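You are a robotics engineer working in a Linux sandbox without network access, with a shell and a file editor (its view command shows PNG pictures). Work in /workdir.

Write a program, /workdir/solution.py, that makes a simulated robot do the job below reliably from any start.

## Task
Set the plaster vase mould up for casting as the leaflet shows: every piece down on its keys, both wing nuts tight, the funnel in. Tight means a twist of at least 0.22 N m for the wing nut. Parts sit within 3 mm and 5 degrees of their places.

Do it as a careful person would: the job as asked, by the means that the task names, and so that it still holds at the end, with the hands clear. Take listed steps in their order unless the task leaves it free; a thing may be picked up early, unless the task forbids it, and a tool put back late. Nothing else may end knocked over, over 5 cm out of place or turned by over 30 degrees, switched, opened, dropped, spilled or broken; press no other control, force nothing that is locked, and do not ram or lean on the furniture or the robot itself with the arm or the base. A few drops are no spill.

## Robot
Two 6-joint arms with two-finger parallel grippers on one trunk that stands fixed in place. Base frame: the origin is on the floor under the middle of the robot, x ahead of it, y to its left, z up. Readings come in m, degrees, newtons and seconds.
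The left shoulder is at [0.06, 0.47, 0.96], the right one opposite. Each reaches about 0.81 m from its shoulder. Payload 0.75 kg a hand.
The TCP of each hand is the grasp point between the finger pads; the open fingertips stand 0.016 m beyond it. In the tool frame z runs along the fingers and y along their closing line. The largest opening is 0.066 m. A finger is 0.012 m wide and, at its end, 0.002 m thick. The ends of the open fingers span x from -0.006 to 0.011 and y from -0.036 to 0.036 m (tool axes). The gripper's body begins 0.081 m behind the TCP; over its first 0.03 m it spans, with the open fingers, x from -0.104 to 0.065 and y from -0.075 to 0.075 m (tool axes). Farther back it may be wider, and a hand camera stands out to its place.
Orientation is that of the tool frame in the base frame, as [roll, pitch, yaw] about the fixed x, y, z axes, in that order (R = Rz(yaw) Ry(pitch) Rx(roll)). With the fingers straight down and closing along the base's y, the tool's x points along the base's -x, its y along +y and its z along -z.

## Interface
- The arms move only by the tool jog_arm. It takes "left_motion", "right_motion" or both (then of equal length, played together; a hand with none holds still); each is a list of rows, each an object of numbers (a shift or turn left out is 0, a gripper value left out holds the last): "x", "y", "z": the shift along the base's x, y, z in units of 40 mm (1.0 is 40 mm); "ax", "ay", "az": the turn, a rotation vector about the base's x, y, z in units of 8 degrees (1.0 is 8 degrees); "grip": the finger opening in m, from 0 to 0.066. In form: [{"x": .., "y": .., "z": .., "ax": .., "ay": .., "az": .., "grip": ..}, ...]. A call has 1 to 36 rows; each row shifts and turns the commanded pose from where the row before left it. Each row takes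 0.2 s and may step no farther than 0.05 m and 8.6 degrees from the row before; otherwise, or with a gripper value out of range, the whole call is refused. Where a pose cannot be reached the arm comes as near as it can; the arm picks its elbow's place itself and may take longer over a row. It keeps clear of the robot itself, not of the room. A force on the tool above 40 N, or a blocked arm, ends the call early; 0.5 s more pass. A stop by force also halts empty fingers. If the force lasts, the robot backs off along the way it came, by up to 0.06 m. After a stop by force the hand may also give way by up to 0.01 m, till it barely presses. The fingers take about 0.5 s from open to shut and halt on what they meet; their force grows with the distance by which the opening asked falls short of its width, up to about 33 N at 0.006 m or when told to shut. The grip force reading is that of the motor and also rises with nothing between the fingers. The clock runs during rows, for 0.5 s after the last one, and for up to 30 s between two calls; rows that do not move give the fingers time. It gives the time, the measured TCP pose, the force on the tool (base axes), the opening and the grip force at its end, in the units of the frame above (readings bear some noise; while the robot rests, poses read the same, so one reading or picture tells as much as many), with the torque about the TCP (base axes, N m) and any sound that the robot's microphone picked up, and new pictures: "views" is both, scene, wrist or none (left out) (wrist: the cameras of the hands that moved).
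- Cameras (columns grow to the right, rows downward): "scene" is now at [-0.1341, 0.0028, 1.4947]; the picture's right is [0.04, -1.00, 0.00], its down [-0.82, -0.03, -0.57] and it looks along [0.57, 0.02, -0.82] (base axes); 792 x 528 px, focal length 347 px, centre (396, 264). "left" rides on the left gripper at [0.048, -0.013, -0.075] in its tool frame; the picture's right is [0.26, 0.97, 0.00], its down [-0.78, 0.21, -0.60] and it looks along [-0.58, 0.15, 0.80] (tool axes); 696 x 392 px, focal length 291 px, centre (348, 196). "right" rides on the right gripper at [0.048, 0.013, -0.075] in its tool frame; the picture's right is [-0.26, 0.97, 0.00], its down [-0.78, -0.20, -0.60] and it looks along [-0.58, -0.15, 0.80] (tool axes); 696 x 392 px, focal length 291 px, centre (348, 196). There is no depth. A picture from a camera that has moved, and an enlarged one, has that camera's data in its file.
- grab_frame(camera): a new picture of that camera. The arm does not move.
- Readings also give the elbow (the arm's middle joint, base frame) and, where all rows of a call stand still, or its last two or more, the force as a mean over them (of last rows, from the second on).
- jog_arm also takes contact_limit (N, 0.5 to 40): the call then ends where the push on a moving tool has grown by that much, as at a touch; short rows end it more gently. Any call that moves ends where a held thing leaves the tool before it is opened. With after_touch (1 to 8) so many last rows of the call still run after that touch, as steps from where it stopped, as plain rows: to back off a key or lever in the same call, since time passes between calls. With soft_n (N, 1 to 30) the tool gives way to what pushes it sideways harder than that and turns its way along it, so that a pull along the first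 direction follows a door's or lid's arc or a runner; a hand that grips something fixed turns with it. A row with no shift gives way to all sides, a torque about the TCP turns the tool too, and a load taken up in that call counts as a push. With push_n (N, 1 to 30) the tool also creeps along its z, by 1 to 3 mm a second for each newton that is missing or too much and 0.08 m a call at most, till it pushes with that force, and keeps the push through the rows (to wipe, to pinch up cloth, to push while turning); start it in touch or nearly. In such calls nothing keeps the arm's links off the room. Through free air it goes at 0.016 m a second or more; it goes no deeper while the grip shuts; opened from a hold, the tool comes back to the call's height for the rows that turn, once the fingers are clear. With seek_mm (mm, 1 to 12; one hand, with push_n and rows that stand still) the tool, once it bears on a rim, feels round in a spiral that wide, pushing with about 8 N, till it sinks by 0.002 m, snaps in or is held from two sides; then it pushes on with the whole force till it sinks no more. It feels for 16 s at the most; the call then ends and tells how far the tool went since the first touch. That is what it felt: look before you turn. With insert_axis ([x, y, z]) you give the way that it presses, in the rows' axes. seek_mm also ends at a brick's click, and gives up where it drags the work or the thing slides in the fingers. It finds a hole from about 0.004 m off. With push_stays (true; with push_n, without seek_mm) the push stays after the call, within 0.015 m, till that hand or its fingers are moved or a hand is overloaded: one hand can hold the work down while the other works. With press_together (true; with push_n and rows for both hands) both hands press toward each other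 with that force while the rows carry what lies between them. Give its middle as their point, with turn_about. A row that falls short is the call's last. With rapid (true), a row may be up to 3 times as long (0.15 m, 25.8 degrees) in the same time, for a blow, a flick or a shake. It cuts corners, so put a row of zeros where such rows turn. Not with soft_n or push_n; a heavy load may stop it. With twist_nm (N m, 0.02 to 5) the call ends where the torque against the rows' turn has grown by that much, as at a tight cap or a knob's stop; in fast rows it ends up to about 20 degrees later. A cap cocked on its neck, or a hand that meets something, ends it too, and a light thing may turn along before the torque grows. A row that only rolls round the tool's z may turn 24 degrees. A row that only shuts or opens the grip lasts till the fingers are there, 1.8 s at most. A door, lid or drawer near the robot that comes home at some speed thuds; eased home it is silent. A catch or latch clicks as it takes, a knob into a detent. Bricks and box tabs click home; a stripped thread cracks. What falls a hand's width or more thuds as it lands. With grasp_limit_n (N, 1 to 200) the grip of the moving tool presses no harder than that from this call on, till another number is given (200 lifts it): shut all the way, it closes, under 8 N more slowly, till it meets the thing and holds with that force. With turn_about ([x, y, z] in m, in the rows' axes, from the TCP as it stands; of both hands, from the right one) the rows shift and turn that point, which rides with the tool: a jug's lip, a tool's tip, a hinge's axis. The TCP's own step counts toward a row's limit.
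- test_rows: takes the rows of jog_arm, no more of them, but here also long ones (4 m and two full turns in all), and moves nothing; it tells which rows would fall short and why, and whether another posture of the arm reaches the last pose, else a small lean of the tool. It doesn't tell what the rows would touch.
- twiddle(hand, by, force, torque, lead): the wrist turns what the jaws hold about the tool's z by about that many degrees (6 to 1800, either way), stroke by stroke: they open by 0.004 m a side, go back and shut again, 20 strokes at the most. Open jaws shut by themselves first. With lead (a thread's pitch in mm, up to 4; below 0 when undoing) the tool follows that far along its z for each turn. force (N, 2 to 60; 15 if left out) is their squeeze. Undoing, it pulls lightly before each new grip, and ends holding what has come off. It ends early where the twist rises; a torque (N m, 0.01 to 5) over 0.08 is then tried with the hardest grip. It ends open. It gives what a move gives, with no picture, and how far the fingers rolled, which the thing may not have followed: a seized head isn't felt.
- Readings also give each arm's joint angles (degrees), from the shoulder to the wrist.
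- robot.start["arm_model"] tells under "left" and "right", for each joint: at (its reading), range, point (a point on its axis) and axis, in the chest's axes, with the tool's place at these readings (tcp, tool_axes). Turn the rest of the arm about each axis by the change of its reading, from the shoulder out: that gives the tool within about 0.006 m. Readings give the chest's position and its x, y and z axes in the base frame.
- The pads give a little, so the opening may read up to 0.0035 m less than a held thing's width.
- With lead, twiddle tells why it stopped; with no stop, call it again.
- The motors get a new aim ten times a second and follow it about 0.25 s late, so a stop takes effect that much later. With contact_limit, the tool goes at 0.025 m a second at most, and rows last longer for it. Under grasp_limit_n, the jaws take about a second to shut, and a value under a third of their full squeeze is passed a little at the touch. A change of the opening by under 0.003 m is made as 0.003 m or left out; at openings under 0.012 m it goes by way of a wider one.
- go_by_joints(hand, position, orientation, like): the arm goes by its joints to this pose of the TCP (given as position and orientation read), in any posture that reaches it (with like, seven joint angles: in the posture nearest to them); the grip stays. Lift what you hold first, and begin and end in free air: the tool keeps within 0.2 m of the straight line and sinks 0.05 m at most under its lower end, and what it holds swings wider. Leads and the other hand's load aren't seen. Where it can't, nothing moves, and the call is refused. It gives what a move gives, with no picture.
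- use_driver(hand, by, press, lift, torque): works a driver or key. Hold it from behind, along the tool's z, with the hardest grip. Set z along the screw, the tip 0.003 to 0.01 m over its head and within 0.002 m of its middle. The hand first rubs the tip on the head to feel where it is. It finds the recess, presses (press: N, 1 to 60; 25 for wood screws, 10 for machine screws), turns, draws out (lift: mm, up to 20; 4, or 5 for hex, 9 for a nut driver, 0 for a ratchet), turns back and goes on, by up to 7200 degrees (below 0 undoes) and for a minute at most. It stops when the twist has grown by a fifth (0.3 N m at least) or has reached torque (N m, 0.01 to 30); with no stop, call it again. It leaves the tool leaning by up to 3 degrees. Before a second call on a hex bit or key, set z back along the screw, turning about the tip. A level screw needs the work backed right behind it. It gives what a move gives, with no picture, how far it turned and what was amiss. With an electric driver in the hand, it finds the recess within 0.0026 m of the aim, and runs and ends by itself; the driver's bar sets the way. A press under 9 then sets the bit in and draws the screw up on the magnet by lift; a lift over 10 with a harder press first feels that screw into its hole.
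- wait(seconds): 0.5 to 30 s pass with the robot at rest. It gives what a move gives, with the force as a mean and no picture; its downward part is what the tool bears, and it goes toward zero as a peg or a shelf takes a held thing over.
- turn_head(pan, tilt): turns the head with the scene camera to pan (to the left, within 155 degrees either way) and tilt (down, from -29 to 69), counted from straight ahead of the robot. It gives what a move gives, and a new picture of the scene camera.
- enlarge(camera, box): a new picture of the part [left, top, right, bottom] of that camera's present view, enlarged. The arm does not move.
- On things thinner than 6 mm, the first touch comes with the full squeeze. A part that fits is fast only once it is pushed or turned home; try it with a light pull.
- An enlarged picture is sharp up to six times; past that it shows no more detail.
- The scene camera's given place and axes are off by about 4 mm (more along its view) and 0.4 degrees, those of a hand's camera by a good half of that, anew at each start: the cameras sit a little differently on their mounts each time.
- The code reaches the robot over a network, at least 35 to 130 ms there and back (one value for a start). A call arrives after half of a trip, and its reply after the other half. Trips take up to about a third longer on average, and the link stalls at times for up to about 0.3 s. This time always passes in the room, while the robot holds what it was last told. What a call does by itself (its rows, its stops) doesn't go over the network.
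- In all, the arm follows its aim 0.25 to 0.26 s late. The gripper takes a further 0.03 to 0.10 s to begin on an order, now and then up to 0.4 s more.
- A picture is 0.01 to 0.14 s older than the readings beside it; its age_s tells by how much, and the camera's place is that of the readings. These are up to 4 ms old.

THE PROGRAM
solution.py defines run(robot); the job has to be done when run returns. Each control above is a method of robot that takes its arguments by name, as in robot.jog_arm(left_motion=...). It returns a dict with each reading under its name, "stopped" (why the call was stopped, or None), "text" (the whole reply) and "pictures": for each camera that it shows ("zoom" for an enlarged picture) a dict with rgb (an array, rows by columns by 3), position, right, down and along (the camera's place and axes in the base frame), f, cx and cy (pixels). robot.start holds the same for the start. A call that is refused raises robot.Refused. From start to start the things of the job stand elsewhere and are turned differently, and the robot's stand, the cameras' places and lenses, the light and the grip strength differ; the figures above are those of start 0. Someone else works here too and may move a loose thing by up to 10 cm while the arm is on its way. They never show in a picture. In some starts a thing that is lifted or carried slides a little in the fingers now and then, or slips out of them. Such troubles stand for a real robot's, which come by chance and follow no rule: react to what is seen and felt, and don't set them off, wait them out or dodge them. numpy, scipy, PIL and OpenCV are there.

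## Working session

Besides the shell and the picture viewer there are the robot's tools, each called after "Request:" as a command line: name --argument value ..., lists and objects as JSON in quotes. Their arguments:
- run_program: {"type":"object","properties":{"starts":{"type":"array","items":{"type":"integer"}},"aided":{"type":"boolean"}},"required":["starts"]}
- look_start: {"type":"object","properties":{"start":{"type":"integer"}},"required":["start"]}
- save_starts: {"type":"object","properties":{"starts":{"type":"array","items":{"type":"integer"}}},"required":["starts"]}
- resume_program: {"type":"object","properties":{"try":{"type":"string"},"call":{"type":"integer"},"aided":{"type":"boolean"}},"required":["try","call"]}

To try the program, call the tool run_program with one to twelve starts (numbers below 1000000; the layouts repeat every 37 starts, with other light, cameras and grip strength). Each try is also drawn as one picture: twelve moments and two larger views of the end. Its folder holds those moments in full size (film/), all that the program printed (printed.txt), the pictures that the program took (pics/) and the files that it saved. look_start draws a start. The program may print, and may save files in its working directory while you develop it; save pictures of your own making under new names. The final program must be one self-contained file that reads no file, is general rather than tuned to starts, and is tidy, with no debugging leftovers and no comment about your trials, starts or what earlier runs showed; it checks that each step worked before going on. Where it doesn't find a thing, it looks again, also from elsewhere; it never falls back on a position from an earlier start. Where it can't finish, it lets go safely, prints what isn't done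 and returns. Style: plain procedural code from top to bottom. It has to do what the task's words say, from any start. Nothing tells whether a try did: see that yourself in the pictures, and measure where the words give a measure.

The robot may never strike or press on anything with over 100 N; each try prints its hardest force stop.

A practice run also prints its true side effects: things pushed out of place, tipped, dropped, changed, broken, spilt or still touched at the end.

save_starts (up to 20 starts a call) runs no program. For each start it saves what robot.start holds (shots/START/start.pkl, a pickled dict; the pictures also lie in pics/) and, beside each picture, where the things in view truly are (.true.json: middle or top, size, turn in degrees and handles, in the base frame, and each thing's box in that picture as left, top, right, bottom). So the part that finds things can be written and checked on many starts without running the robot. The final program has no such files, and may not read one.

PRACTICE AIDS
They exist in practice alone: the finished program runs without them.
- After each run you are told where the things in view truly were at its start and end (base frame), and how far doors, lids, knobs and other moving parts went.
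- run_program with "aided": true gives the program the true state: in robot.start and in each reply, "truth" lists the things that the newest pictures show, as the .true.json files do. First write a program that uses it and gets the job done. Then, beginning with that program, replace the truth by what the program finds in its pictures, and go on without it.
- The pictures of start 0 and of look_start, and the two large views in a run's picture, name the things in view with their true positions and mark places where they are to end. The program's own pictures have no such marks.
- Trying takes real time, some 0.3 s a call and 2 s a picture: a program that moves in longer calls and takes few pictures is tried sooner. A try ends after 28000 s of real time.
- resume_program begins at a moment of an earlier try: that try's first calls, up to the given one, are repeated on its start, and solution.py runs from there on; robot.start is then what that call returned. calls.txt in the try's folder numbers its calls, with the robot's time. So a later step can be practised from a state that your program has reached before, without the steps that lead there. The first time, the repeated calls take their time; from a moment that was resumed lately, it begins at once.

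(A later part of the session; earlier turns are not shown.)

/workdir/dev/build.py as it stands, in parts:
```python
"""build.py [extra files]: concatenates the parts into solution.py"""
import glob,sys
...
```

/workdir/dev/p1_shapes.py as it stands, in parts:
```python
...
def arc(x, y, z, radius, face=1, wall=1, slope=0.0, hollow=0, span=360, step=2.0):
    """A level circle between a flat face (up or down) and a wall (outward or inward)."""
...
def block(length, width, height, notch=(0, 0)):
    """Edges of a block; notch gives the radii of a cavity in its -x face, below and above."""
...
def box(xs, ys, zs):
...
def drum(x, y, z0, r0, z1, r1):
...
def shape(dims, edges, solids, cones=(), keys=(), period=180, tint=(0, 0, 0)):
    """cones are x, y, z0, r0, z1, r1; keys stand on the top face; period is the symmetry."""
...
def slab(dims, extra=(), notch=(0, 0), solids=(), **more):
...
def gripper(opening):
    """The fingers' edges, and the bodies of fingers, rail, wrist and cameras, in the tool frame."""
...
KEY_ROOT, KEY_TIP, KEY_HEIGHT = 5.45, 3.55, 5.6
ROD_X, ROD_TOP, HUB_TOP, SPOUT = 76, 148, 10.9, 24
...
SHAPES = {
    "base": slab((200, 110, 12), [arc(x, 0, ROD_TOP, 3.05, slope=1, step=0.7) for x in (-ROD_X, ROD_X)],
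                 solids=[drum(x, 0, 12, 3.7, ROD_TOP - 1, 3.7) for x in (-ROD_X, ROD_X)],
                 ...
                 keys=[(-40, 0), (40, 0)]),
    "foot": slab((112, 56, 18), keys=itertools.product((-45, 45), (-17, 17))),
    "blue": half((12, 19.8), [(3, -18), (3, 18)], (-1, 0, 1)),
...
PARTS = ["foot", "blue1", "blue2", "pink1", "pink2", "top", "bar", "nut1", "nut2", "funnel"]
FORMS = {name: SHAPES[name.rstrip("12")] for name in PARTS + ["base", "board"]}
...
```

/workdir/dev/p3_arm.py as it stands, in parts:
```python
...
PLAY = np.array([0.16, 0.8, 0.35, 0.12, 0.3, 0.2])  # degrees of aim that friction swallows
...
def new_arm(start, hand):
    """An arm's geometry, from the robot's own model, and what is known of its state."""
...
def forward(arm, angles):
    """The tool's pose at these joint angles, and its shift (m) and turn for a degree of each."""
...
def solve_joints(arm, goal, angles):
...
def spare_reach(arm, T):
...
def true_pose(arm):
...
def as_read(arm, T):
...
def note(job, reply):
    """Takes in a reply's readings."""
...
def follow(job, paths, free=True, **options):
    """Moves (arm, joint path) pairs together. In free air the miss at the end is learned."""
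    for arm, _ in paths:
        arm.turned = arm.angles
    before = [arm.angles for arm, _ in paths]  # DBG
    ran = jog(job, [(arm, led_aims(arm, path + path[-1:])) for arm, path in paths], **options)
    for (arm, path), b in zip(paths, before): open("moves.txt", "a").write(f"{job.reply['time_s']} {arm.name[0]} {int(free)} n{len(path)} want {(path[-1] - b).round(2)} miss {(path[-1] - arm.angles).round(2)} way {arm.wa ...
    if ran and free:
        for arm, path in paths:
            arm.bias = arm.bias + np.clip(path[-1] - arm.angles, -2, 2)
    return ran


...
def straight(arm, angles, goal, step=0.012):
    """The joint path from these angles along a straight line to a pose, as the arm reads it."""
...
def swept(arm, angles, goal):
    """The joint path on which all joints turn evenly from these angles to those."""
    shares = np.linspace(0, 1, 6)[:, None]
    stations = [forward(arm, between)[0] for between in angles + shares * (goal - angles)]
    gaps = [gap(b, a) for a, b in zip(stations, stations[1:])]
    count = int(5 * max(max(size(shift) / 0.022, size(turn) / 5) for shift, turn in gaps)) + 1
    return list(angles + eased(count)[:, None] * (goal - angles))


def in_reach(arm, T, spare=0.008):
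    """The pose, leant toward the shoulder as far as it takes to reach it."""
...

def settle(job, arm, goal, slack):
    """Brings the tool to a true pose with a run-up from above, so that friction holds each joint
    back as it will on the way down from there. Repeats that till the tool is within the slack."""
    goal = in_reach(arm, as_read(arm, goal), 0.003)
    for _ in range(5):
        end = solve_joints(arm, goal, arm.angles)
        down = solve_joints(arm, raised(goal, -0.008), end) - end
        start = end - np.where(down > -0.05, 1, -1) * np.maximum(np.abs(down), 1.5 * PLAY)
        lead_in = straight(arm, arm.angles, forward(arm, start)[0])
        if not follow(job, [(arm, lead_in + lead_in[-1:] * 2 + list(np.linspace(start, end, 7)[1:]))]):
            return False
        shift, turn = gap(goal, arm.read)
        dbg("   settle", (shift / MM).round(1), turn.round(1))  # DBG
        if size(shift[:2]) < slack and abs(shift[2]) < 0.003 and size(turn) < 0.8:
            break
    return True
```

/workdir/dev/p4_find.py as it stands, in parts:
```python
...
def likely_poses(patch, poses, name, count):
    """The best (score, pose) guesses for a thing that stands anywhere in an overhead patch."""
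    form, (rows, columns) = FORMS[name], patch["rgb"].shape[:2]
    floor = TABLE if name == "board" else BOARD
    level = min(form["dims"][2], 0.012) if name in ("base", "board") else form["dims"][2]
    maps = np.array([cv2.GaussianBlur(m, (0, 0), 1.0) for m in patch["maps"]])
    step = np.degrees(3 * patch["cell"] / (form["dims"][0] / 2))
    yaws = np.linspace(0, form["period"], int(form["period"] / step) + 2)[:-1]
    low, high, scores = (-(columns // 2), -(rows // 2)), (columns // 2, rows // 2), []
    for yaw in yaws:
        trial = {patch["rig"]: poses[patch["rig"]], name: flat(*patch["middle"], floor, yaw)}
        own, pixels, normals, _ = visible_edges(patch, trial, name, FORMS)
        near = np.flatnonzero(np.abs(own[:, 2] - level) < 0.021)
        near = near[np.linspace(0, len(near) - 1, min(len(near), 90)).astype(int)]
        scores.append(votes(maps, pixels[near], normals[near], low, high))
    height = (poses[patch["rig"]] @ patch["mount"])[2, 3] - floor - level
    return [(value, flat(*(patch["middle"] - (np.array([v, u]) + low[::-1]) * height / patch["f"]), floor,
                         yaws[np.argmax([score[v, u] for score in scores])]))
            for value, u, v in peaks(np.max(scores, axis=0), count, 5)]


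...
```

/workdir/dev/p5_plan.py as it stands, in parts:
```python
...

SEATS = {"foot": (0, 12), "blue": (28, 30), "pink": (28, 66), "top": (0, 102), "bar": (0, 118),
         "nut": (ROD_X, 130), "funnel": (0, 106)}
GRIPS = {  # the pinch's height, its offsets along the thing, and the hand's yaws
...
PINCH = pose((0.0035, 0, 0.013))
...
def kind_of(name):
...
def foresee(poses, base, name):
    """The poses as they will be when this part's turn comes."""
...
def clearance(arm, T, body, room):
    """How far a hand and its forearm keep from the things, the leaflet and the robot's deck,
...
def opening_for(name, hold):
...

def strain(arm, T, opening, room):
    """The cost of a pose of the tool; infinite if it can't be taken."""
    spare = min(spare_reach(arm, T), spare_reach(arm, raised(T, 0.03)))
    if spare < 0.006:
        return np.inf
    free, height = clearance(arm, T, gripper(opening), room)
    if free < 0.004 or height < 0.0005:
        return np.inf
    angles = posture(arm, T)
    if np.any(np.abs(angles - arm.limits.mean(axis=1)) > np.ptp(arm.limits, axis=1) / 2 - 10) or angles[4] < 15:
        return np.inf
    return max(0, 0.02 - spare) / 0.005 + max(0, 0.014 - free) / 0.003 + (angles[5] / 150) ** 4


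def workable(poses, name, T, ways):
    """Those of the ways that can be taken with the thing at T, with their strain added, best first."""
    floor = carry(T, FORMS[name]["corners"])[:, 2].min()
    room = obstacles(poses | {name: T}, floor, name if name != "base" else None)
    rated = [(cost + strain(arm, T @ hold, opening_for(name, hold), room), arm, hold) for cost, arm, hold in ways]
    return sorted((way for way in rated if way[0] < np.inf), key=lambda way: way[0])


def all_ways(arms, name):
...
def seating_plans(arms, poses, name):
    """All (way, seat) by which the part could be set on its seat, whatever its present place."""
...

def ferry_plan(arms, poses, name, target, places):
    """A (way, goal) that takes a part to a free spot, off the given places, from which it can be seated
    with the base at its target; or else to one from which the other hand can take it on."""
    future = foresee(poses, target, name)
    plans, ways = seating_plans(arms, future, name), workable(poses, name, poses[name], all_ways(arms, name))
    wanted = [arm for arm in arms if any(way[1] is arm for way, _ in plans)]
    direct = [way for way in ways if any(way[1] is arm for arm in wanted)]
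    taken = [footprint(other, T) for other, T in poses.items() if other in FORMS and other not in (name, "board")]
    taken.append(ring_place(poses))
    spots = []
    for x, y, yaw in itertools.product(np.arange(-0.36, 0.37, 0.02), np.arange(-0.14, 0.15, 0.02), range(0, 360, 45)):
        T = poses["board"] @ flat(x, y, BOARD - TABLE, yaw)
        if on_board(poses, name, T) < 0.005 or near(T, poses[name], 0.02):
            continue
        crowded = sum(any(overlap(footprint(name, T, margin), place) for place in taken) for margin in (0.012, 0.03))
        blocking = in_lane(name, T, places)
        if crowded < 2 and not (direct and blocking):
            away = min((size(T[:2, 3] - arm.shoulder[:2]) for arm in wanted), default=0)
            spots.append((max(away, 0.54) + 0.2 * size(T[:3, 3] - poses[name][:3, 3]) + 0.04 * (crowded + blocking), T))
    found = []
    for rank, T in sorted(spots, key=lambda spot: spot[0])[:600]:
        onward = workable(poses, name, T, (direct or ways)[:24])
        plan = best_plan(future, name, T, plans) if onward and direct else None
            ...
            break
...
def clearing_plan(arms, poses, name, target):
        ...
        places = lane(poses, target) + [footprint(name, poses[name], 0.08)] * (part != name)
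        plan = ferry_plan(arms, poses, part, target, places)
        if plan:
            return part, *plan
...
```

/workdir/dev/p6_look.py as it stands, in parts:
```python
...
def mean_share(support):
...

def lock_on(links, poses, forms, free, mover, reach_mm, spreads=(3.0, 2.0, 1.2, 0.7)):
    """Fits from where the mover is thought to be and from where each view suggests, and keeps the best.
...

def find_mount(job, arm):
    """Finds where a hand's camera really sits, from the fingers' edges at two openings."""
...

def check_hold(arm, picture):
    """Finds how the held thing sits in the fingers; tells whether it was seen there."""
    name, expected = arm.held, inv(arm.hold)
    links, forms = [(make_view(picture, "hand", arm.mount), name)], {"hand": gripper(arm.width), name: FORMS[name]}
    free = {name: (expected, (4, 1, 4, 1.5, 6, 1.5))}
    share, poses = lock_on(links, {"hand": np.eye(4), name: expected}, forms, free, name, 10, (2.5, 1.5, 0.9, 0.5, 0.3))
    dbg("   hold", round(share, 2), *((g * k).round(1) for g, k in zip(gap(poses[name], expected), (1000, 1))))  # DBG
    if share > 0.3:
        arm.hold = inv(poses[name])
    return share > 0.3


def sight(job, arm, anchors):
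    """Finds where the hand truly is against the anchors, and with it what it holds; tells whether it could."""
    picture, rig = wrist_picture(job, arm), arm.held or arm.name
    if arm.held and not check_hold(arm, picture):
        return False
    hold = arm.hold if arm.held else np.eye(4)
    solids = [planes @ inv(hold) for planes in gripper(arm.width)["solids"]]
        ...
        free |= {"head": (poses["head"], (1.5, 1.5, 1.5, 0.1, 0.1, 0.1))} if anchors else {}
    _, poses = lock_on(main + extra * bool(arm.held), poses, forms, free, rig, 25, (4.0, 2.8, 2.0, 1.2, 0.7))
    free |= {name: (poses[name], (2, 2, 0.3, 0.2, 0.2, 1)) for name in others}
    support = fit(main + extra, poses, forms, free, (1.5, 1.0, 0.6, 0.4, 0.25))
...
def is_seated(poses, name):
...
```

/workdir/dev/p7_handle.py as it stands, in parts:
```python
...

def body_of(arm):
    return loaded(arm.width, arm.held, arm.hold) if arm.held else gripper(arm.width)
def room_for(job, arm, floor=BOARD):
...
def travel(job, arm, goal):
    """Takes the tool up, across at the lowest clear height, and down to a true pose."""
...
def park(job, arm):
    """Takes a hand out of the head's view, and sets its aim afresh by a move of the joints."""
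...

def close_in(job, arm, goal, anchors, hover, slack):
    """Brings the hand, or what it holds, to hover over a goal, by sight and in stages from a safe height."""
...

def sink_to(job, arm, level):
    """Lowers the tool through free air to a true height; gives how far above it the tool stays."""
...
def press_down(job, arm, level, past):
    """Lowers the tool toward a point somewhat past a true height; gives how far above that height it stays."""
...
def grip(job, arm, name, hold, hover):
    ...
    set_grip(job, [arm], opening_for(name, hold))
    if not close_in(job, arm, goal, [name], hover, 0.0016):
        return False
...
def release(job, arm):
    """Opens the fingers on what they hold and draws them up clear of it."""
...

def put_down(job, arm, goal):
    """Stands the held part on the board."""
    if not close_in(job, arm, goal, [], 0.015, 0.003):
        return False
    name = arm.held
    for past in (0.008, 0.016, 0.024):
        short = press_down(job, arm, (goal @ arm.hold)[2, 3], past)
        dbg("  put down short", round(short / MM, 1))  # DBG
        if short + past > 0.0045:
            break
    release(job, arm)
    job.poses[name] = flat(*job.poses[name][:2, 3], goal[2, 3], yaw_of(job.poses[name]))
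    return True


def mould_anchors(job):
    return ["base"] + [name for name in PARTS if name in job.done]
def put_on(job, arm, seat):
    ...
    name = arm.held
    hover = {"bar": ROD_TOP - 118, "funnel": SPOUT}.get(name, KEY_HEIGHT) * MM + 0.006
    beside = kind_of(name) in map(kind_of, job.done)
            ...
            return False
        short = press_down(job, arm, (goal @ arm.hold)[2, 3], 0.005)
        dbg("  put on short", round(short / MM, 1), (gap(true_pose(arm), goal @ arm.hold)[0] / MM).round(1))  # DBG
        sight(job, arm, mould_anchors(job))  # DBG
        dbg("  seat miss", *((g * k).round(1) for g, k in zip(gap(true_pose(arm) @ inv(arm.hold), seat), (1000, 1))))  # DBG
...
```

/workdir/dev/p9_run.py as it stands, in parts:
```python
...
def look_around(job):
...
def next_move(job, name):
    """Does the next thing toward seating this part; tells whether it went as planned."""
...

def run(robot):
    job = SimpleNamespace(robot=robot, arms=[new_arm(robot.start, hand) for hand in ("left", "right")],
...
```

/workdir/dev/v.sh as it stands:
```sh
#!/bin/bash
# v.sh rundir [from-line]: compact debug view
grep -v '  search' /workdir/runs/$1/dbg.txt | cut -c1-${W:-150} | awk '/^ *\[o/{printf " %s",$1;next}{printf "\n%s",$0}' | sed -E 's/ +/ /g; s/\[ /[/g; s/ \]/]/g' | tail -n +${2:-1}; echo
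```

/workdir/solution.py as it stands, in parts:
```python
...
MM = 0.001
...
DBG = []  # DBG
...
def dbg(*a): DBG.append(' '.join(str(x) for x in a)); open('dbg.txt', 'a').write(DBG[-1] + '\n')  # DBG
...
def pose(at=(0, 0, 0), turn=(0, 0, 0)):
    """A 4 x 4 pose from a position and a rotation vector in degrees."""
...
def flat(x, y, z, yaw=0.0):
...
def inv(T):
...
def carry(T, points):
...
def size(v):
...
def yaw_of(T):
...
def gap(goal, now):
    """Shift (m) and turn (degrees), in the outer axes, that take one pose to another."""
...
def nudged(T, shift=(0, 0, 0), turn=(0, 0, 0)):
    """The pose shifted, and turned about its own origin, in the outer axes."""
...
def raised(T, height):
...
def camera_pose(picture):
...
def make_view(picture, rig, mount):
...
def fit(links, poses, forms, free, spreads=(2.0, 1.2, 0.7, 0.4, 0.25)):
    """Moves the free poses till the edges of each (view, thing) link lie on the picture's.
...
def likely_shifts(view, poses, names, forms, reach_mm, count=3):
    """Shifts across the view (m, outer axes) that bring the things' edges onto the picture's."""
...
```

```bash
cd /workdir/dev; python3 - <<'E'
import re
s=open('p1_shapes.py').read()
old=s[s.index('    "base": slab('):s.index('    "foot": slab(')]
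new='''    "base": shape((200, 110, 14),
                  block(199.8, 109.3, 13.7) + [arc(x, 0, ROD_TOP, 3.05, slope=1, step=0.7) for x in (-ROD_X, ROD_X)],
                  [box((-99.9, 99.9), (-54.6, 54.6), (0, 13.7))]
                  + [drum(x, 0, 14, 3.7, ROD_TOP - 1, 3.7) for x in (-ROD_X, ROD_X)],
                  cones=[(x, 0, low, r, high, r) for x in (-ROD_X, ROD_X)
                         for low, high, r in ((16, 116, 3.7), (120, ROD_TOP - 2, 3.95))],
                  keys=[(-40, 0), (40, 0)]),
'''
open('p1_shapes.py','w').write(s.replace(old,new))
s=open('p4_find.py').read()
s=s.replace('level = min(form["dims"][2], 0.012) if name in ("base", "board") else form["dims"][2]','level = form["dims"][2]')
open('p4_find.py','w').write(s)
s=open('p5_plan.py').read()
s=s.replace('''SEATS = {"foot": (0, 12), "blue": (28, 30), "pink": (28, 66), "top": (0, 102), "bar": (0, 118),
         "nut": (ROD_X, 130), "funnel": (0, 106)}''','''SEATS = {"foot": (0, 14), "blue": (28, 32), "pink": (28, 68), "top": (0, 104), "bar": (0, 120),
         "nut": (ROD_X, 132), "funnel": (0, 108)}''')
s=s.replace('''def ferry_plan(arms, poses, name, target, places):
    """A (way, goal) that takes a part to a free spot, off the given places, from which it can be seated
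    with the base at its target; or else to one from which the other hand can take it on."""
    future = foresee(poses, target, name)
    plans, ways = seating_plans(arms, future, name), workable(poses, name, poses[name], all_ways(arms, name))
''','''def ferry_plan(arms, poses, name, ways, target, places):
    """A (way, goal) that takes a part to a free spot, off the given places, from which it can be seated
    with the base at its target; or else to one from which the other hand can take it on."""
    future = foresee(poses, target, name)
    plans = seating_plans(arms, future, name)
''')
s=s.replace('''        plan = ferry_plan(arms, poses, part, target, places)
''','''        ways = workable(poses, part, poses[part], all_ways(arms, part))
        plan = ways and ferry_plan(arms, poses, part, ways, target, places)
''')
open('p5_plan.py','w').write(s)

s=open('p3_arm.py').read()
s=s.replace('''            arm.bias = arm.bias + np.clip(path[-1] - arm.angles, -2, 2)
''','''            miss = path[-1] - arm.angles
            arm.bias = arm.bias + np.clip(miss, -2, 2) - np.clip(miss, -0.4, 0.4) / 2
''')
s=s.replace("size(shift) / 0.022, size(turn) / 5)","size(shift) / 0.03, size(turn) / 6.5)")
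old=s[s.index('def settle('):]
new='''def miss_of(arm, goal, points):
    """How far the worst of these points of the tool is off sideways, and in its height among the others."""
    off = carry(goal, points) - carry(true_pose(arm), points)
    return max(np.linalg.norm(off[:, :2], axis=1).max(), np.ptp(off[:, 2]) / 2)


def settle(job, arm, goal, points, slack):
    """Brings the tool to a true pose with a run-up from above, so that friction holds each joint
    back as it will on the way down from there. Repeats that till the points are within the slack."""
    for attempt in range(8):
        dbg("   settle", round(miss_of(arm, goal, points) / MM, 1), *((g * k).round(1) for g, k in zip(gap(goal, true_pose(arm)), (1000, 1))))  # DBG
        if miss_of(arm, goal, points) < slack * max(1, attempt / 4):
            break
        end = solve_joints(arm, in_reach(arm, as_read(arm, goal), 0.002), arm.angles)
        down = solve_joints(arm, raised(forward(arm, end)[0], -0.008), end) - end
        start = end - np.where(down > -0.05, 1, -1) * np.maximum(np.abs(down), 1.5 * PLAY)
        lead_in = straight(arm, arm.angles, forward(arm, start)[0])
        if not follow(job, [(arm, lead_in + lead_in[-1:] + list(np.linspace(start, end, 6)[1:]))]):
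            return False
    return miss_of(arm, goal, points) < 3 * slack
'''
open('p3_arm.py','w').write(s.replace(old,new))

s=open('p6_look.py').read()
old=s[s.index('def lock_on('):s.index('def find_mount(')]
new='''def lock_on(links, poses, forms, free, mover, reach_mm, spreads=(3.0, 2.0, 1.2, 0.7), sure=1.0):
    """Fits from where the mover is thought to be and, unless that gives a sure share, from where each view
    suggests. Gives the best share of edges that the views bear out, and the poses that go with it."""
    def fitted(shift):
        trial = poses | {mover: nudged(poses[mover], shift)}
        return mean_share(fit(links, trial, forms, free, spreads)), trial

    results = [fitted(np.zeros(3))]
    for view in {id(view): view for view, _ in links}.values() if results[0][0] < sure else []:
        riding = view["rig"] == mover
        names = [name for seen, name in links if seen is view] if riding else [mover]
        results += [fitted(-shift if riding else shift) for shift in likely_shifts(view, poses, names, forms, reach_mm)]
    return max(results, key=lambda result: result[0])


'''
s=s.replace(old,new)
old=s[s.index('def check_hold('):s.index('def sight(')]
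new='''def check_hold(arm, picture):
    """Finds how the held thing sits in the fingers, where it may have slid or swung; tells whether it is there."""
    name, results = arm.held, []
    links, forms = [(make_view(picture, "hand", arm.mount), name)], {"hand": gripper(arm.width), name: FORMS[name]}
    for swing in (0, 12, -12, 24, -24):
        guess = PINCH @ pose(turn=(0, swing, 0)) @ inv(arm.hold @ PINCH)
        results.append(lock_on(links, {"hand": np.eye(4), name: guess}, forms, {name: (guess, (4, 1, 4, 1.5, 6, 1.5))},
                               name, 12, (2.5, 1.5, 0.9, 0.5, 0.3), sure=0.8))
        if results[-1][0] > 0.7:
            break
    share, poses = max(results, key=lambda result: result[0])
    dbg("   hold", round(share, 2), *((g * k).round(1) for g, k in zip(gap(poses[name], inv(arm.hold)), (1000, 1))))  # DBG
    if share > 0.45:
        arm.hold = inv(poses[name])
    return share > 0.45


'''
s=s.replace(old,new)
s=s.replace('def sight(job, arm, anchors):','def sight(job, arm, anchors, again=False):')
s=s.replace('''poses, forms, free, rig, 25, (4.0, 2.8, 2.0, 1.2, 0.7))''','''poses, forms, free, rig, 25,
                       (2.0, 1.2, 0.7) if again else (4.0, 2.8, 2.0, 1.2, 0.7), sure=0.75 if again else 0.88)''')
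open('p6_look.py','w').write(s)

s=open('p7_handle.py').read()
old=s[s.index('def close_in('):s.index('def sink_to(')]
new='''def close_in(job, arm, goal, anchors, hovers, slack):
    """Brings the hand, or what it holds, from a safe height down to hover over a goal, by sight."""
    def tool_at(height):
        return raised(goal @ arm.hold if arm.held else goal, height)

    def move_to(height):
        return follow(job, [(arm, straight(arm, arm.angles, as_read(arm, tool_at(height))))])

    body, room = body_of(arm), room_for(job, arm)
    entry = next((height for height in hovers[0] + np.arange(0.012, 0.25, 0.005)
                  if min(clearance(arm, tool_at(height), body, room)) > 0.02), 0.25)
    if not (travel(job, arm, tool_at(entry)) and sight(job, arm, anchors)):
        return False
    if arm.held and not workable(job.poses, arm.held, goal, [(0, arm, arm.hold)], 0.001):
        return False
    if not move_to(entry):
        return False
    for height in hovers:
        if not (move_to(height) and sight(job, arm, anchors, again=True)):
            return False
        points = carry(inv(arm.hold), FORMS[arm.held]["face"] * (1, 1, 0)) if arm.held else FINGERTIPS
        if not settle(job, arm, tool_at(height), points, slack):
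            return False
    return True


'''
s=s.replace(old,new)
s=s.replace('''def body_of(arm):''','''FINGERTIPS = box([3.5], (-30, 30), [15]) * MM


def body_of(arm):''')
s=s.replace('close_in(job, arm, goal, [name], hover, 0.0016)','close_in(job, arm, goal, [name], [hover], 0.0012 if kind_of(name) == "nut" else 0.002)')
old=s[s.index('def put_down('):s.index('def mould_anchors(')]
new='''def put_down(job, arm, goal):
    """Stands the held part on the board, feeling for it."""
    name = arm.held
    if not close_in(job, arm, goal, [], [0.015], 0.004):
        return False
    for past in (0.01, 0.018, 0.026):
        short = press_down(job, arm, (goal @ arm.hold)[2, 3], past)
        dbg("  put down short", round(short / MM, 1))  # DBG
        if short + past > 0.0045:
            break
    release(job, arm)
    job.poses[name] = flat(*job.poses[name][:2, 3], goal[2, 3], yaw_of(job.poses[name]))
    return True


'''
s=s.replace(old,new)
old=s[s.index('    hover = {"bar": ROD_TOP'):s.index('        short = press_down(job, arm, (goal @ arm.hold)[2, 3], 0.005)')]
new='''    hover = {"bar": ROD_TOP - SEATS["bar"][1], "funnel": SPOUT}.get(name, KEY_HEIGHT) * MM + 0.006
    beside = kind_of(name) in map(kind_of, job.done)
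    goal, hovers = seat @ pose((0.0012 * beside, 0, 0)), [FORMS[name]["dims"][2] + 0.006] * beside + [hover]
    for _ in range(3):
        if not close_in(job, arm, goal, mould_anchors(job), hovers, 0.0012):
            return False
'''
s=s.replace(old,new)
s=s.replace("sight(job, arm, mould_anchors(job))  # DBG","sight(job, arm, mould_anchors(job), True)  # DBG")
open('p7_handle.py','w').write(s)

s=open('p5_plan.py').read()
s=s.replace('''def strain(arm, T, opening, room):
    """The cost of a pose of the tool; infinite if it can't be taken."""
    spare = min(spare_reach(arm, T), spare_reach(arm, raised(T, 0.03)))
    if spare < 0.006:
        return np.inf
    free, height = clearance(arm, T, gripper(opening), room)
    if free < 0.004 or height < 0.0005:
        return np.inf''','''def strain(arm, T, opening, room, margin):
    """The cost of a pose of the tool; infinite if it can't be taken with that margin."""
    spare = min(spare_reach(arm, T), spare_reach(arm, raised(T, 0.03)))
    if spare < 2 * margin - 0.004:
        return np.inf
    free, height = clearance(arm, T, gripper(opening), room)
    if free < margin or height < margin - 0.0045:
        return np.inf''')
s=s.replace('def workable(poses, name, T, ways):','def workable(poses, name, T, ways, margin=0.005):')
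s=s.replace('''    rated = [(cost + strain(arm, T @ hold, opening_for(name, hold), room), arm, hold) for cost, arm, hold in ways]''','''    rated = [(cost + strain(arm, T @ hold, opening_for(name, hold), room, margin), arm, hold)
             for cost, arm, hold in ways]''')
s=s.replace("np.ptp(arm.limits, axis=1) / 2 - 10) or angles[4] < 15:","np.ptp(arm.limits, axis=1) / 2 - 2000 * margin) \\\n            or angles[4] < 3000 * margin:")
open('p5_plan.py','w').write(s)

s=open('p9_run.py').read()
old=s[s.index('def run(robot):'):]
new='''class Counted:  # DBG
    def __init__(self, robot): self.robot, self.calls, self.start, self.Refused = robot, 0, robot.start, robot.Refused  # DBG
    def __getattr__(self, name):  # DBG
        def call(**k): self.calls += 1; return getattr(self.robot, name)(**k)  # DBG
        return call  # DBG
def checkpoint(job, tag):  # DBG
    import pickle  # DBG
    pickle.dump({k: v for k, v in vars(job).items() if k != "robot"} | {"calls": job.robot.calls}, open(f"state_{job.robot.calls}.pkl", "wb")); dbg("CALL", job.robot.calls, tag, job.reply["time_s"])  # DBG
RESUME = None  # DBG
STOP = "nut1"  # DBG


def begin(robot):
    job = SimpleNamespace(robot=robot, arms=[new_arm(robot.start, hand) for hand in ("left", "right")],
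                          poses={}, done=set())
    note(job, robot.start)
    for arm in job.arms:
        park(job, arm)
    picture = robot.turn_head(pan=0, tilt=52)["pictures"]["scene"]
    job.whole, job.poses["head"] = make_view(picture, "head", np.eye(4)), camera_pose(picture)
    return job


def run(robot):
    robot = Counted(robot)  # DBG
    if RESUME: import pickle; job = SimpleNamespace(robot=robot, **pickle.load(open(RESUME, "rb"))); robot.calls = job.calls  # DBG
    else:  # DBG
     job = begin(robot)  # DBG
    for _ in range(20):
        look_around(job)
        job.done |= {name for name in PARTS if is_seated(job.poses, name)}
        name = next(name for name in PARTS if name not in job.done)
        checkpoint(job, name)  # DBG
        if name == STOP or not next_move(job, name):
            break
    print("stopped at", name, job.reply["time_s"])
'''
open('p9_run.py','w').write(s.replace(old,new))
open('build.py','w').write('''"""build.py [resume=RUN/state_N] [stop=part] [extra files]: concatenates the parts into solution.py"""
import glob,sys
opts=dict(a.split('=') for a in sys.argv[1:] if '=' in a)
parts=sorted(glob.glob('/workdir/dev/p[0-9]_*.py'))
src=''.join(open(f).read() for f in parts+['/workdir/dev/'+a for a in sys.argv[1:] if '=' not in a])
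if 'resume' in opts: src=src.replace('RESUME = None',f"RESUME = '/workdir/runs/{opts['resume']}.pkl'")
if 'stop' in opts: src=src.replace('STOP = "nut1"',f"STOP = '{opts['stop']}'")
open('/workdir/solution.py','w').write(src); compile(src,'solution.py','exec'); print(len(src.splitlines()),'lines')
''')
E
python3 build.py
```

```text
1436 lines
```

Request:
run_program --starts '[10,1]'

```text
start 10: the program ran to its end; ended at 625 s after 356 calls; force stops 0; side effects: md bar is still touched; picture: runs/013_start10/film.png
truly, at the start (base frame, m): mould clamp base middle [0.471, 0.04, 0.834], turned -90.0 degrees; white mould foot middle [0.286, 0.264, 0.772], turned 78.0 degrees; blue mould half middle [0.429, 0.219, 0.781], turned -90.0 degrees; blue mould half middle [0.529, 0.32, 0.781], turned 0.0 degrees; pink mould half middle [0.529, 0.22, 0.781], turned 90.0 degrees; pink mould half middle [0.429, 0.319, 0.781], turned 0.0 degrees; yellow mould top middle [0.521, -0.258, 0.768], turned -103.0 degrees; wooden clamp bar middle [0.358, 0.055, 0.766], turned 89.0 degrees; green slip funnel middle [0.605, -0.228, 0.776], turned 18.0 degrees; wing nut middle [0.291, 0.054, 0.77], turned 160.0 degrees; wing nut middle [0.289, -0.138, 0.77], turned 110.0 degrees; mould ware board middle [0.431, 0.039, 0.763], turned -90.0 degrees; mould leaflet middle [0.715, 0.046, 0.883], turned -88.0 degrees
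truly, at the end (base frame, m): mould clamp base middle [0.4, 0.042, 0.834], turned -88.0 degrees; white mould foot middle [0.4, 0.042, 0.786], turned 93.0 degrees; blue mould half middle [0.401, 0.014, 0.813], turned -87.0 degrees; blue mould half middle [0.399, 0.07, 0.813], turned 93.0 degrees; pink mould half middle [0.401, 0.015, 0.849], turned -87.0 degrees; pink mould half middle [0.399, 0.071, 0.849], turned 92.0 degrees; yellow mould top middle [0.399, 0.043, 0.872], turned -88.0 degrees; wooden clamp bar middle [0.401, 0.042, 0.93], turned 92.0 degrees; green slip funnel middle [0.605, -0.228, 0.776], turned 18.0 degrees; wing nut middle [0.291, 0.054, 0.77], turned 160.0 degrees; wing nut middle [0.289, -0.138, 0.77], turned 110.0 degrees; mould ware board middle [0.431, 0.039, 0.763], turned -90.0 degrees; mould leaflet middle [0.715, 0.046, 0.883], turned -88.0 degrees
stopped at bar 625.1

start 1: the program ran to its end; ended at 131 s after 64 calls; force stops 0; side effects: md nut0 is still touched; md nut0 does not stay where it was left; picture: runs/013_start1/film.png
truly, at the start (base frame, m): mould clamp base middle [0.526, 0.091, 0.834], turned -90.0 degrees; white mould foot middle [0.342, 0.229, 0.772], turned -64.0 degrees; blue mould half middle [0.485, 0.27, 0.781], turned -90.0 degrees; blue mould half middle [0.584, 0.371, 0.781], turned 0.0 degrees; pink mould half middle [0.585, 0.271, 0.781], turned 90.0 degrees; pink mould half middle [0.484, 0.37, 0.781], turned 0.0 degrees; yellow mould top middle [0.585, -0.206, 0.768], turned -3.0 degrees; wooden clamp bar middle [0.334, 0.017, 0.766], turned -98.0 degrees; green slip funnel middle [0.597, -0.062, 0.786], turned -77.0 degrees; wing nut middle [0.427, -0.095, 0.77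], turned 151.0 degrees; wing nut middle [0.473, -0.211, 0.77], turned -8.0 degrees; mould ware board middle [0.486, 0.09, 0.763], turned -90.0 degrees
truly, at the end (base frame, m): mould clamp base middle [0.526, 0.091, 0.834], turned -90.0 degrees; white mould foot middle [0.342, 0.229, 0.772], turned -65.0 degrees; blue mould half middle [0.485, 0.27, 0.781], turned -90.0 degrees; blue mould half middle [0.584, 0.371, 0.781], turned 0.0 degrees; pink mould half middle [0.585, 0.271, 0.781], turned 90.0 degrees; pink mould half middle [0.484, 0.37, 0.781], turned 0.0 degrees; yellow mould top middle [0.585, -0.206, 0.768], turned -3.0 degrees; wooden clamp bar middle [0.365, -0.168, 0.766], turned -90.0 degrees; green slip funnel middle [0.597, -0.062, 0.786], turned -78.0 degrees; wing nut middle [0.349, 0.028, 0.799], turned -91.0 degrees; mould ware board middle [0.486, 0.09, 0.763], turned -90.0 degrees; mould leaflet middle [0.788, 0.088, 0.883], turned -93.0 degrees
stopped at foot 130.7
```

```bash
for r in 013_start10 013_start1; do W=75 /workdir/dev/v.sh $r | grep -v -e sight -e 'mount' -e ' hold 0.[89]' | awk '/settle/{printf " s%s",$2;next}{printf "\n%s",$0}'; done
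```

```text
CALL 22 foot 49.6
FERRY bar right 2.5 [0.354 -0.184] 49.6 s0.6
 grip bar short -0.2 width 0.0353 20.8 [-1.5 1.6 -1.6] s1.9
 put down short -2.6
CALL 48 foot 98.0
SLIDE [0.4 0.04] 90 98.0 s1.0
 grip base short -0.5 width 0.0073 21.7 [-0.6 0.2 -0.9] s0.4
 grip base short -0.1 width 0.0073 20.7 [1. 0.9 -0.5]
 slid [array([-0.1, -0.1, 0. , 0.7, 0.1, -1.]), array([0.2, -0.3, 0.
CALL 75 foot 156.2
SEAT foot left 3.3 156.2 s2.0
 grip foot short -1.2 width 0.0557 20.8 [-2.5 1.4 -1.4] s2.2 s0.8
 put on short -0.3 [-0.3 -0.9 -0.3]
 seat miss [-0.6 0.1 -0.1] [-0. -0.2 0.]
 mould foot 0.95 [-0.7 0.1 -0.3] [0.1 -0.2 0.] [o016]
CALL 106 blue1 209.4
SEAT blue1 left 0.8 209.4 s1.3
 grip blue1 short -1.9 width 0.0554 21.1 [-2.4 0.6 -2.] s4.3 s1.6 s0.2
 put on short -0.5 [0.6 -0.6 -0.5]
 seat miss [0.5 -0.7 -0.4] [0.1 -0. -0.3]
 mould blue1 0.94 [0.2 -0.5 -0.1] [0. -0.1 -0.1] [o022]
CALL 137 blue2 261.6
SEAT blue2 left 1.5 261.6 s3.7 s0.4
 grip blue2 short 0.6 width 0.0557 21.0 [-0.3 -1.4 0.2] s1.0 s1.3 s1.3 s0.8
 put on short 0.1 [1. -0.1 0.1]
 hold 0.77 [0.2 -0.1 -0.1] [0.1 0. 0.]
 seat miss [0.8 -0.4 0.1] [-0.2 0.1 -0.1]
 mould blue2 0.95 [0.6 -0.4 -0.6] [0.1 0.2 -0.2] [o029]
CALL 172 pink1 319.2
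SEAT pink1 left 0.6 319.2 s1.2
 grip pink1 short -0.2 width 0.0554 21.3 [-0.6 1. -0.9] s1.9 s1.0
 put on short -0.6 [1.7 -1.6 -0.6]
 seat miss [1.7 -0.7 -0.2] [-0.3 -0.3 0.2]
 mould pink1 0.96 [2.4 -0.5 -1.6] [-0.1 0.2 0.1] [o035]
CALL 203 pink1 372.8
SEAT pink1 left 0.2 372.8 s0.3
 grip pink1 short -2.0 width 0.0554 20.8 [-0.9 1.2 -2.6] s2.0 s1.9 s1.8 s0.3
 put on short -0.4 [0.2 -0.6 -0.4]
 seat miss [-0.4 0.4 0.] [-0.3 -0.1 0.2]
 mould pink1 0.96 [0.9 0.7 -2.1] [0.1 0.1 0.3] [o041]
CALL 234 pink1 423.7
SEAT pink1 left 0.2 423.7 s1.7
 grip pink1 short 1.1 width 0.0557 21.1 [-0.4 0.7 0.9] s3.6 s1.5 s1.6 s1.4 s0.2
 put on short -0.3 [-1.2 -0.7 -0.3]
 seat miss [-1.3 0.2 0.] [-0.2 -0.2 -0.]
 mould pink1 0.96 [0.1 0.4 -2.2] [0.2 0. 0.1] [o047]
CALL 267 pink2 478.9
SEAT pink2 left 0.8 478.9 s0.4
 grip pink2 short -1.0 width 0.0554 21.0 [-1. 0.6 -1.2] s2.3 s1.5 s0.7 s0.9
 put on short -1.0 [-0.6 -0.3 -1.]
 hold 0.79 [-0.1 0. -0.] [-0. -0.2 -0.]
 seat miss [0.2 1.5 -1.2] [0.6 -0.2 0.6]
 mould pink2 0.94 [0.3 0.8 -1.9] [-0.2 0.2 -0.2] [o054]
CALL 300 top 530.0
SEAT top right 1.1 530.0 s0.9
 grip top short -0.6 width 0.0554 21.1 [-1.8 0.6 -1.1] s1.7 s0.4
 put on short 0.4 [0.5 0.7 0.4]
 seat miss [-0.6 1.3 0.6] [-0.2 -0.2 -0.2]
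 mould top 0.97 [-1.4 1. 0.] [0. 0.3 0.2] [o060]
CALL 329 bar 577.9
SEAT bar right 1.1 577.9 s2.2 s1.8
 grip bar short -1.0 width 0.0353 21.0 [-1. -2.3 -1.1] s2.1 s2.1 s1.1
 put on short 13.6 [1.8 6. 13.6]
 seat miss [1. 5.7 27.9] [-0.1 0.2 -0.4]

CALL 22 foot 49.9
FERRY bar right 0.0 [0.366 -0.173] 49.9 s1.0
 grip bar short 0.3 width 0.0354 21.7 [-1.1 -0.1 -1.2] s1.2
 put down short -3.2
CALL 49 foot 96.0
FERRY nut2 right 0.1 [0.344 0.026] 96.0 s1.4 s0.9
 grip nut2 short -1.0 width 0.017 22.3 [-0.9 0.9 -0.9]
```

```bash
cd /workdir/runs; ls -l --time-style=full-iso 013_start10/o001* 013_start10/dbg.txt 013_start1/o001* 013_start1/dbg.txt | cut -c24-; W=170 ../dev/v.sh 013_start10 | tail -14; sed -E 's/ +/ /g; s/\[ /[/g; s/ \]/]/g' 013_start10/moves.txt | tail -5; W=170 ../dev/v.sh 013_start1 | tail -9
```

```text
t  2245 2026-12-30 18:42:05.347801973 +0000 013_start1/dbg.txt
t 71428 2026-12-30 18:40:16.349196352 +0000 013_start1/o001_mount.jpg
t 15975 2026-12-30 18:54:34.411823615 +0000 013_start10/dbg.txt
t 93664 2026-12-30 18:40:16.671829492 +0000 013_start10/o001_mount.jpg
 grip bar short -1.0 width 0.0353 21.0 [-1. -2.3 -1.1]
 hold 0.96 [-1.2 -0.2 -0.2] [0.1 -0.1 0.]
 sight 0.85 [5.7 -11. 0.4] [-1. 1.9 -0.1] base:1.00/40 top:1.00/28 Hbase:0.83/605 Hfoot:0.66/134 Hblue1:0.56/93 Hblue2:0.55/69 Hpink1:0.83/98 Hpink2:0.98/46 Htop [o063]
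 hold 0.95 [-0. 0. 0.1] [-0.1 -0. 0.]
 sight 0.84 [5.9 -11.2 0.1] [-1. 2. -0.2] base:0.95/38 top:1.00/25 Hbase:0.81/578 Hfoot:0.71/134 Hblue1:0.47/93 Hblue2:0.51/69 Hpink1:0.84/98 Hpink2:0.96/46 Htop [o064]
 settle 2.1 [0.3 -1.8 -0.3] [-0.2 -0.4 0.2]
 settle 2.1 [0.4 1.7 2.9] [0.4 0.2 -0.3]
 settle 1.1 [-0.5 -0.1 -3.5] [-0.7 0.3 0.3]
 put on short 13.6 [1.8 6. 13.6]
 hold 0.96 [-3.4 0. -13.7] [-1.3 2.7 0.3]
 sight 0.83 [5.8 -11.2 -0.] [-1.1 1.9 -0.4] base:0.97/33 top:1.00/22 Hbase:0.84/559 Hfoot:0.69/134 Hblue1:0.47/93 Hblue2:0.51/69 Hpink1:0.85/98 Hpink2:0.96/47 Htop [o065]
 seat miss [1. 5.7 27.9] [-0.1 0.2 -0.4]
 hold 0.96 [-0. 0. -0.2] [-0.2 -0.3 0.1]
 sight 0.83 [5.8 -10.9 -0.1] [-1. 1.9 -0.2] base:0.91/33 top:1.00/26 Hbase:0.82/592 Hfoot:0.65/134 Hblue1:0.57/93 Hblue2:0.52/69 Hpink1:0.72/98 Hpink2:0.98/47 Htop [o066]
613.5 r 1 n10 want [-0.02 -0.49 0.93 -0.31 -0.47 -0.31] miss [-0.02 0.17 -0.77 0.28 0.28 0.37] way [1 1 1 -1 -1 -1] bias [-0.05 -1.35 -0.46 -0.05 -0.16 -0.] mm [-0.4 -1.7 -2.9] F [-1.4, -3.4, -0.3]
616.4 r 1 n10 want [-0.02 0.17 -0.77 0.28 0.28 0.37] miss [0.07 0.71 -0.83 -0.17 0.85 -0.02] way [1 1 1 1 -1 -1] bias [-0.06 -1.26 -1.03 0.09 -0.02 0.18] mm [0.5 0.1 3.5] F [0.4, 0.5, 1.5]
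619.7 r 0 n13 want [0. 1. 6.28 0.65 -7.11 -1.71] miss [-0.11 0.93 1.31 -0.4 -0.11 -0.12] way [1 1 1 1 -1 -1] bias [-0.02 -0.75 -1.66 0. 0.63 0.17] mm [1.3 5.9 18.6] F [2.2, 2.2, 11.1]
622.6 r 1 n7 want [-0. -0.49 -5.6 -0.58 5.93 1.5] miss [-0.39 -0.48 1.15 0.4 -1.05 -0.46] way [1 -1 -1 -1 1 1] bias [-0.02 -0.75 -1.66 0. 0.63 0.17] mm [-2.8 1.8 0.6] F [1.7, 1.6, -2.3]
625.1 r 1 n9 want [-0.69 -2.16 6.36 0.9 -4.52 -2.07] miss [0.26 -0.42 -0.62 -0.45 0.73 0.46] way [-1 1 1 1 -1 -1] bias [-0.22 -1.03 -0.71 0.2 -0.23 -0.09] mm [1.5 -0.8 -7.4] F [2.4, 3.7, 0.2]
CALL 49 foot 96.0
FERRY nut2 right 0.1 [0.344 0.026] 96.0
 sight 0.83 [-3.5 -3.3 -4.3] [-4.9 -8.8 0.4] nut2:0.87/215 top:0.20/330 bar:0.54/227 nut1:0.49/80 base:0.60/45 board:0.35/263 [o007]
 sight 0.8 [-1.9 -3.8 3.5] [-0.6 0.2 0.] nut2:0.83/271 top:0.99/151 bar:1.00/289 nut1:1.00/24 base:0.30/54 board:0.29/238 [o008]
 settle 1.4 [-1.2 1.8 -5.1] [-4. -9.3 0.5]
 settle 0.9 [0.7 0.3 1.2] [0.1 -0.1 0.1]
 grip nut2 short -1.0 width 0.017 22.3 [-0.9 0.9 -0.9]
 hold 0.94 [0. -0.4 -2.9] [0.1 -0.1 0.4]
 sight 0.0 [-0.5 -6.7 4.3] [-1.7 0.1 -1.1] foot:0.86/196 base:0.90/105 board:1.00/22 [o009]
```

```bash
cd /workdir; ls; ls dev; wc -l dev/p*.py
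```

```text
dev
pics
runs
shots
solution.py
start0
basic.py
build.py
p0_head.py
p1_shapes.py
p2_fit.py
p3_arm.py
p4_find.py
p5_plan.py
p6_look.py
p7_handle.py
p9_run.py
parfit.py
sheet.py
t_plan.py
tools.py
v.sh
x_data.py
x_id.py
   83 dev/p0_head.py
  146 dev/p1_shapes.py
  218 dev/p2_fit.py
  208 dev/p3_arm.py
  100 dev/p4_find.py
  245 dev/p5_plan.py
  173 dev/p6_look.py
  182 dev/p7_handle.py
   81 dev/p9_run.py
   31 dev/parfit.py
 1467 total
```

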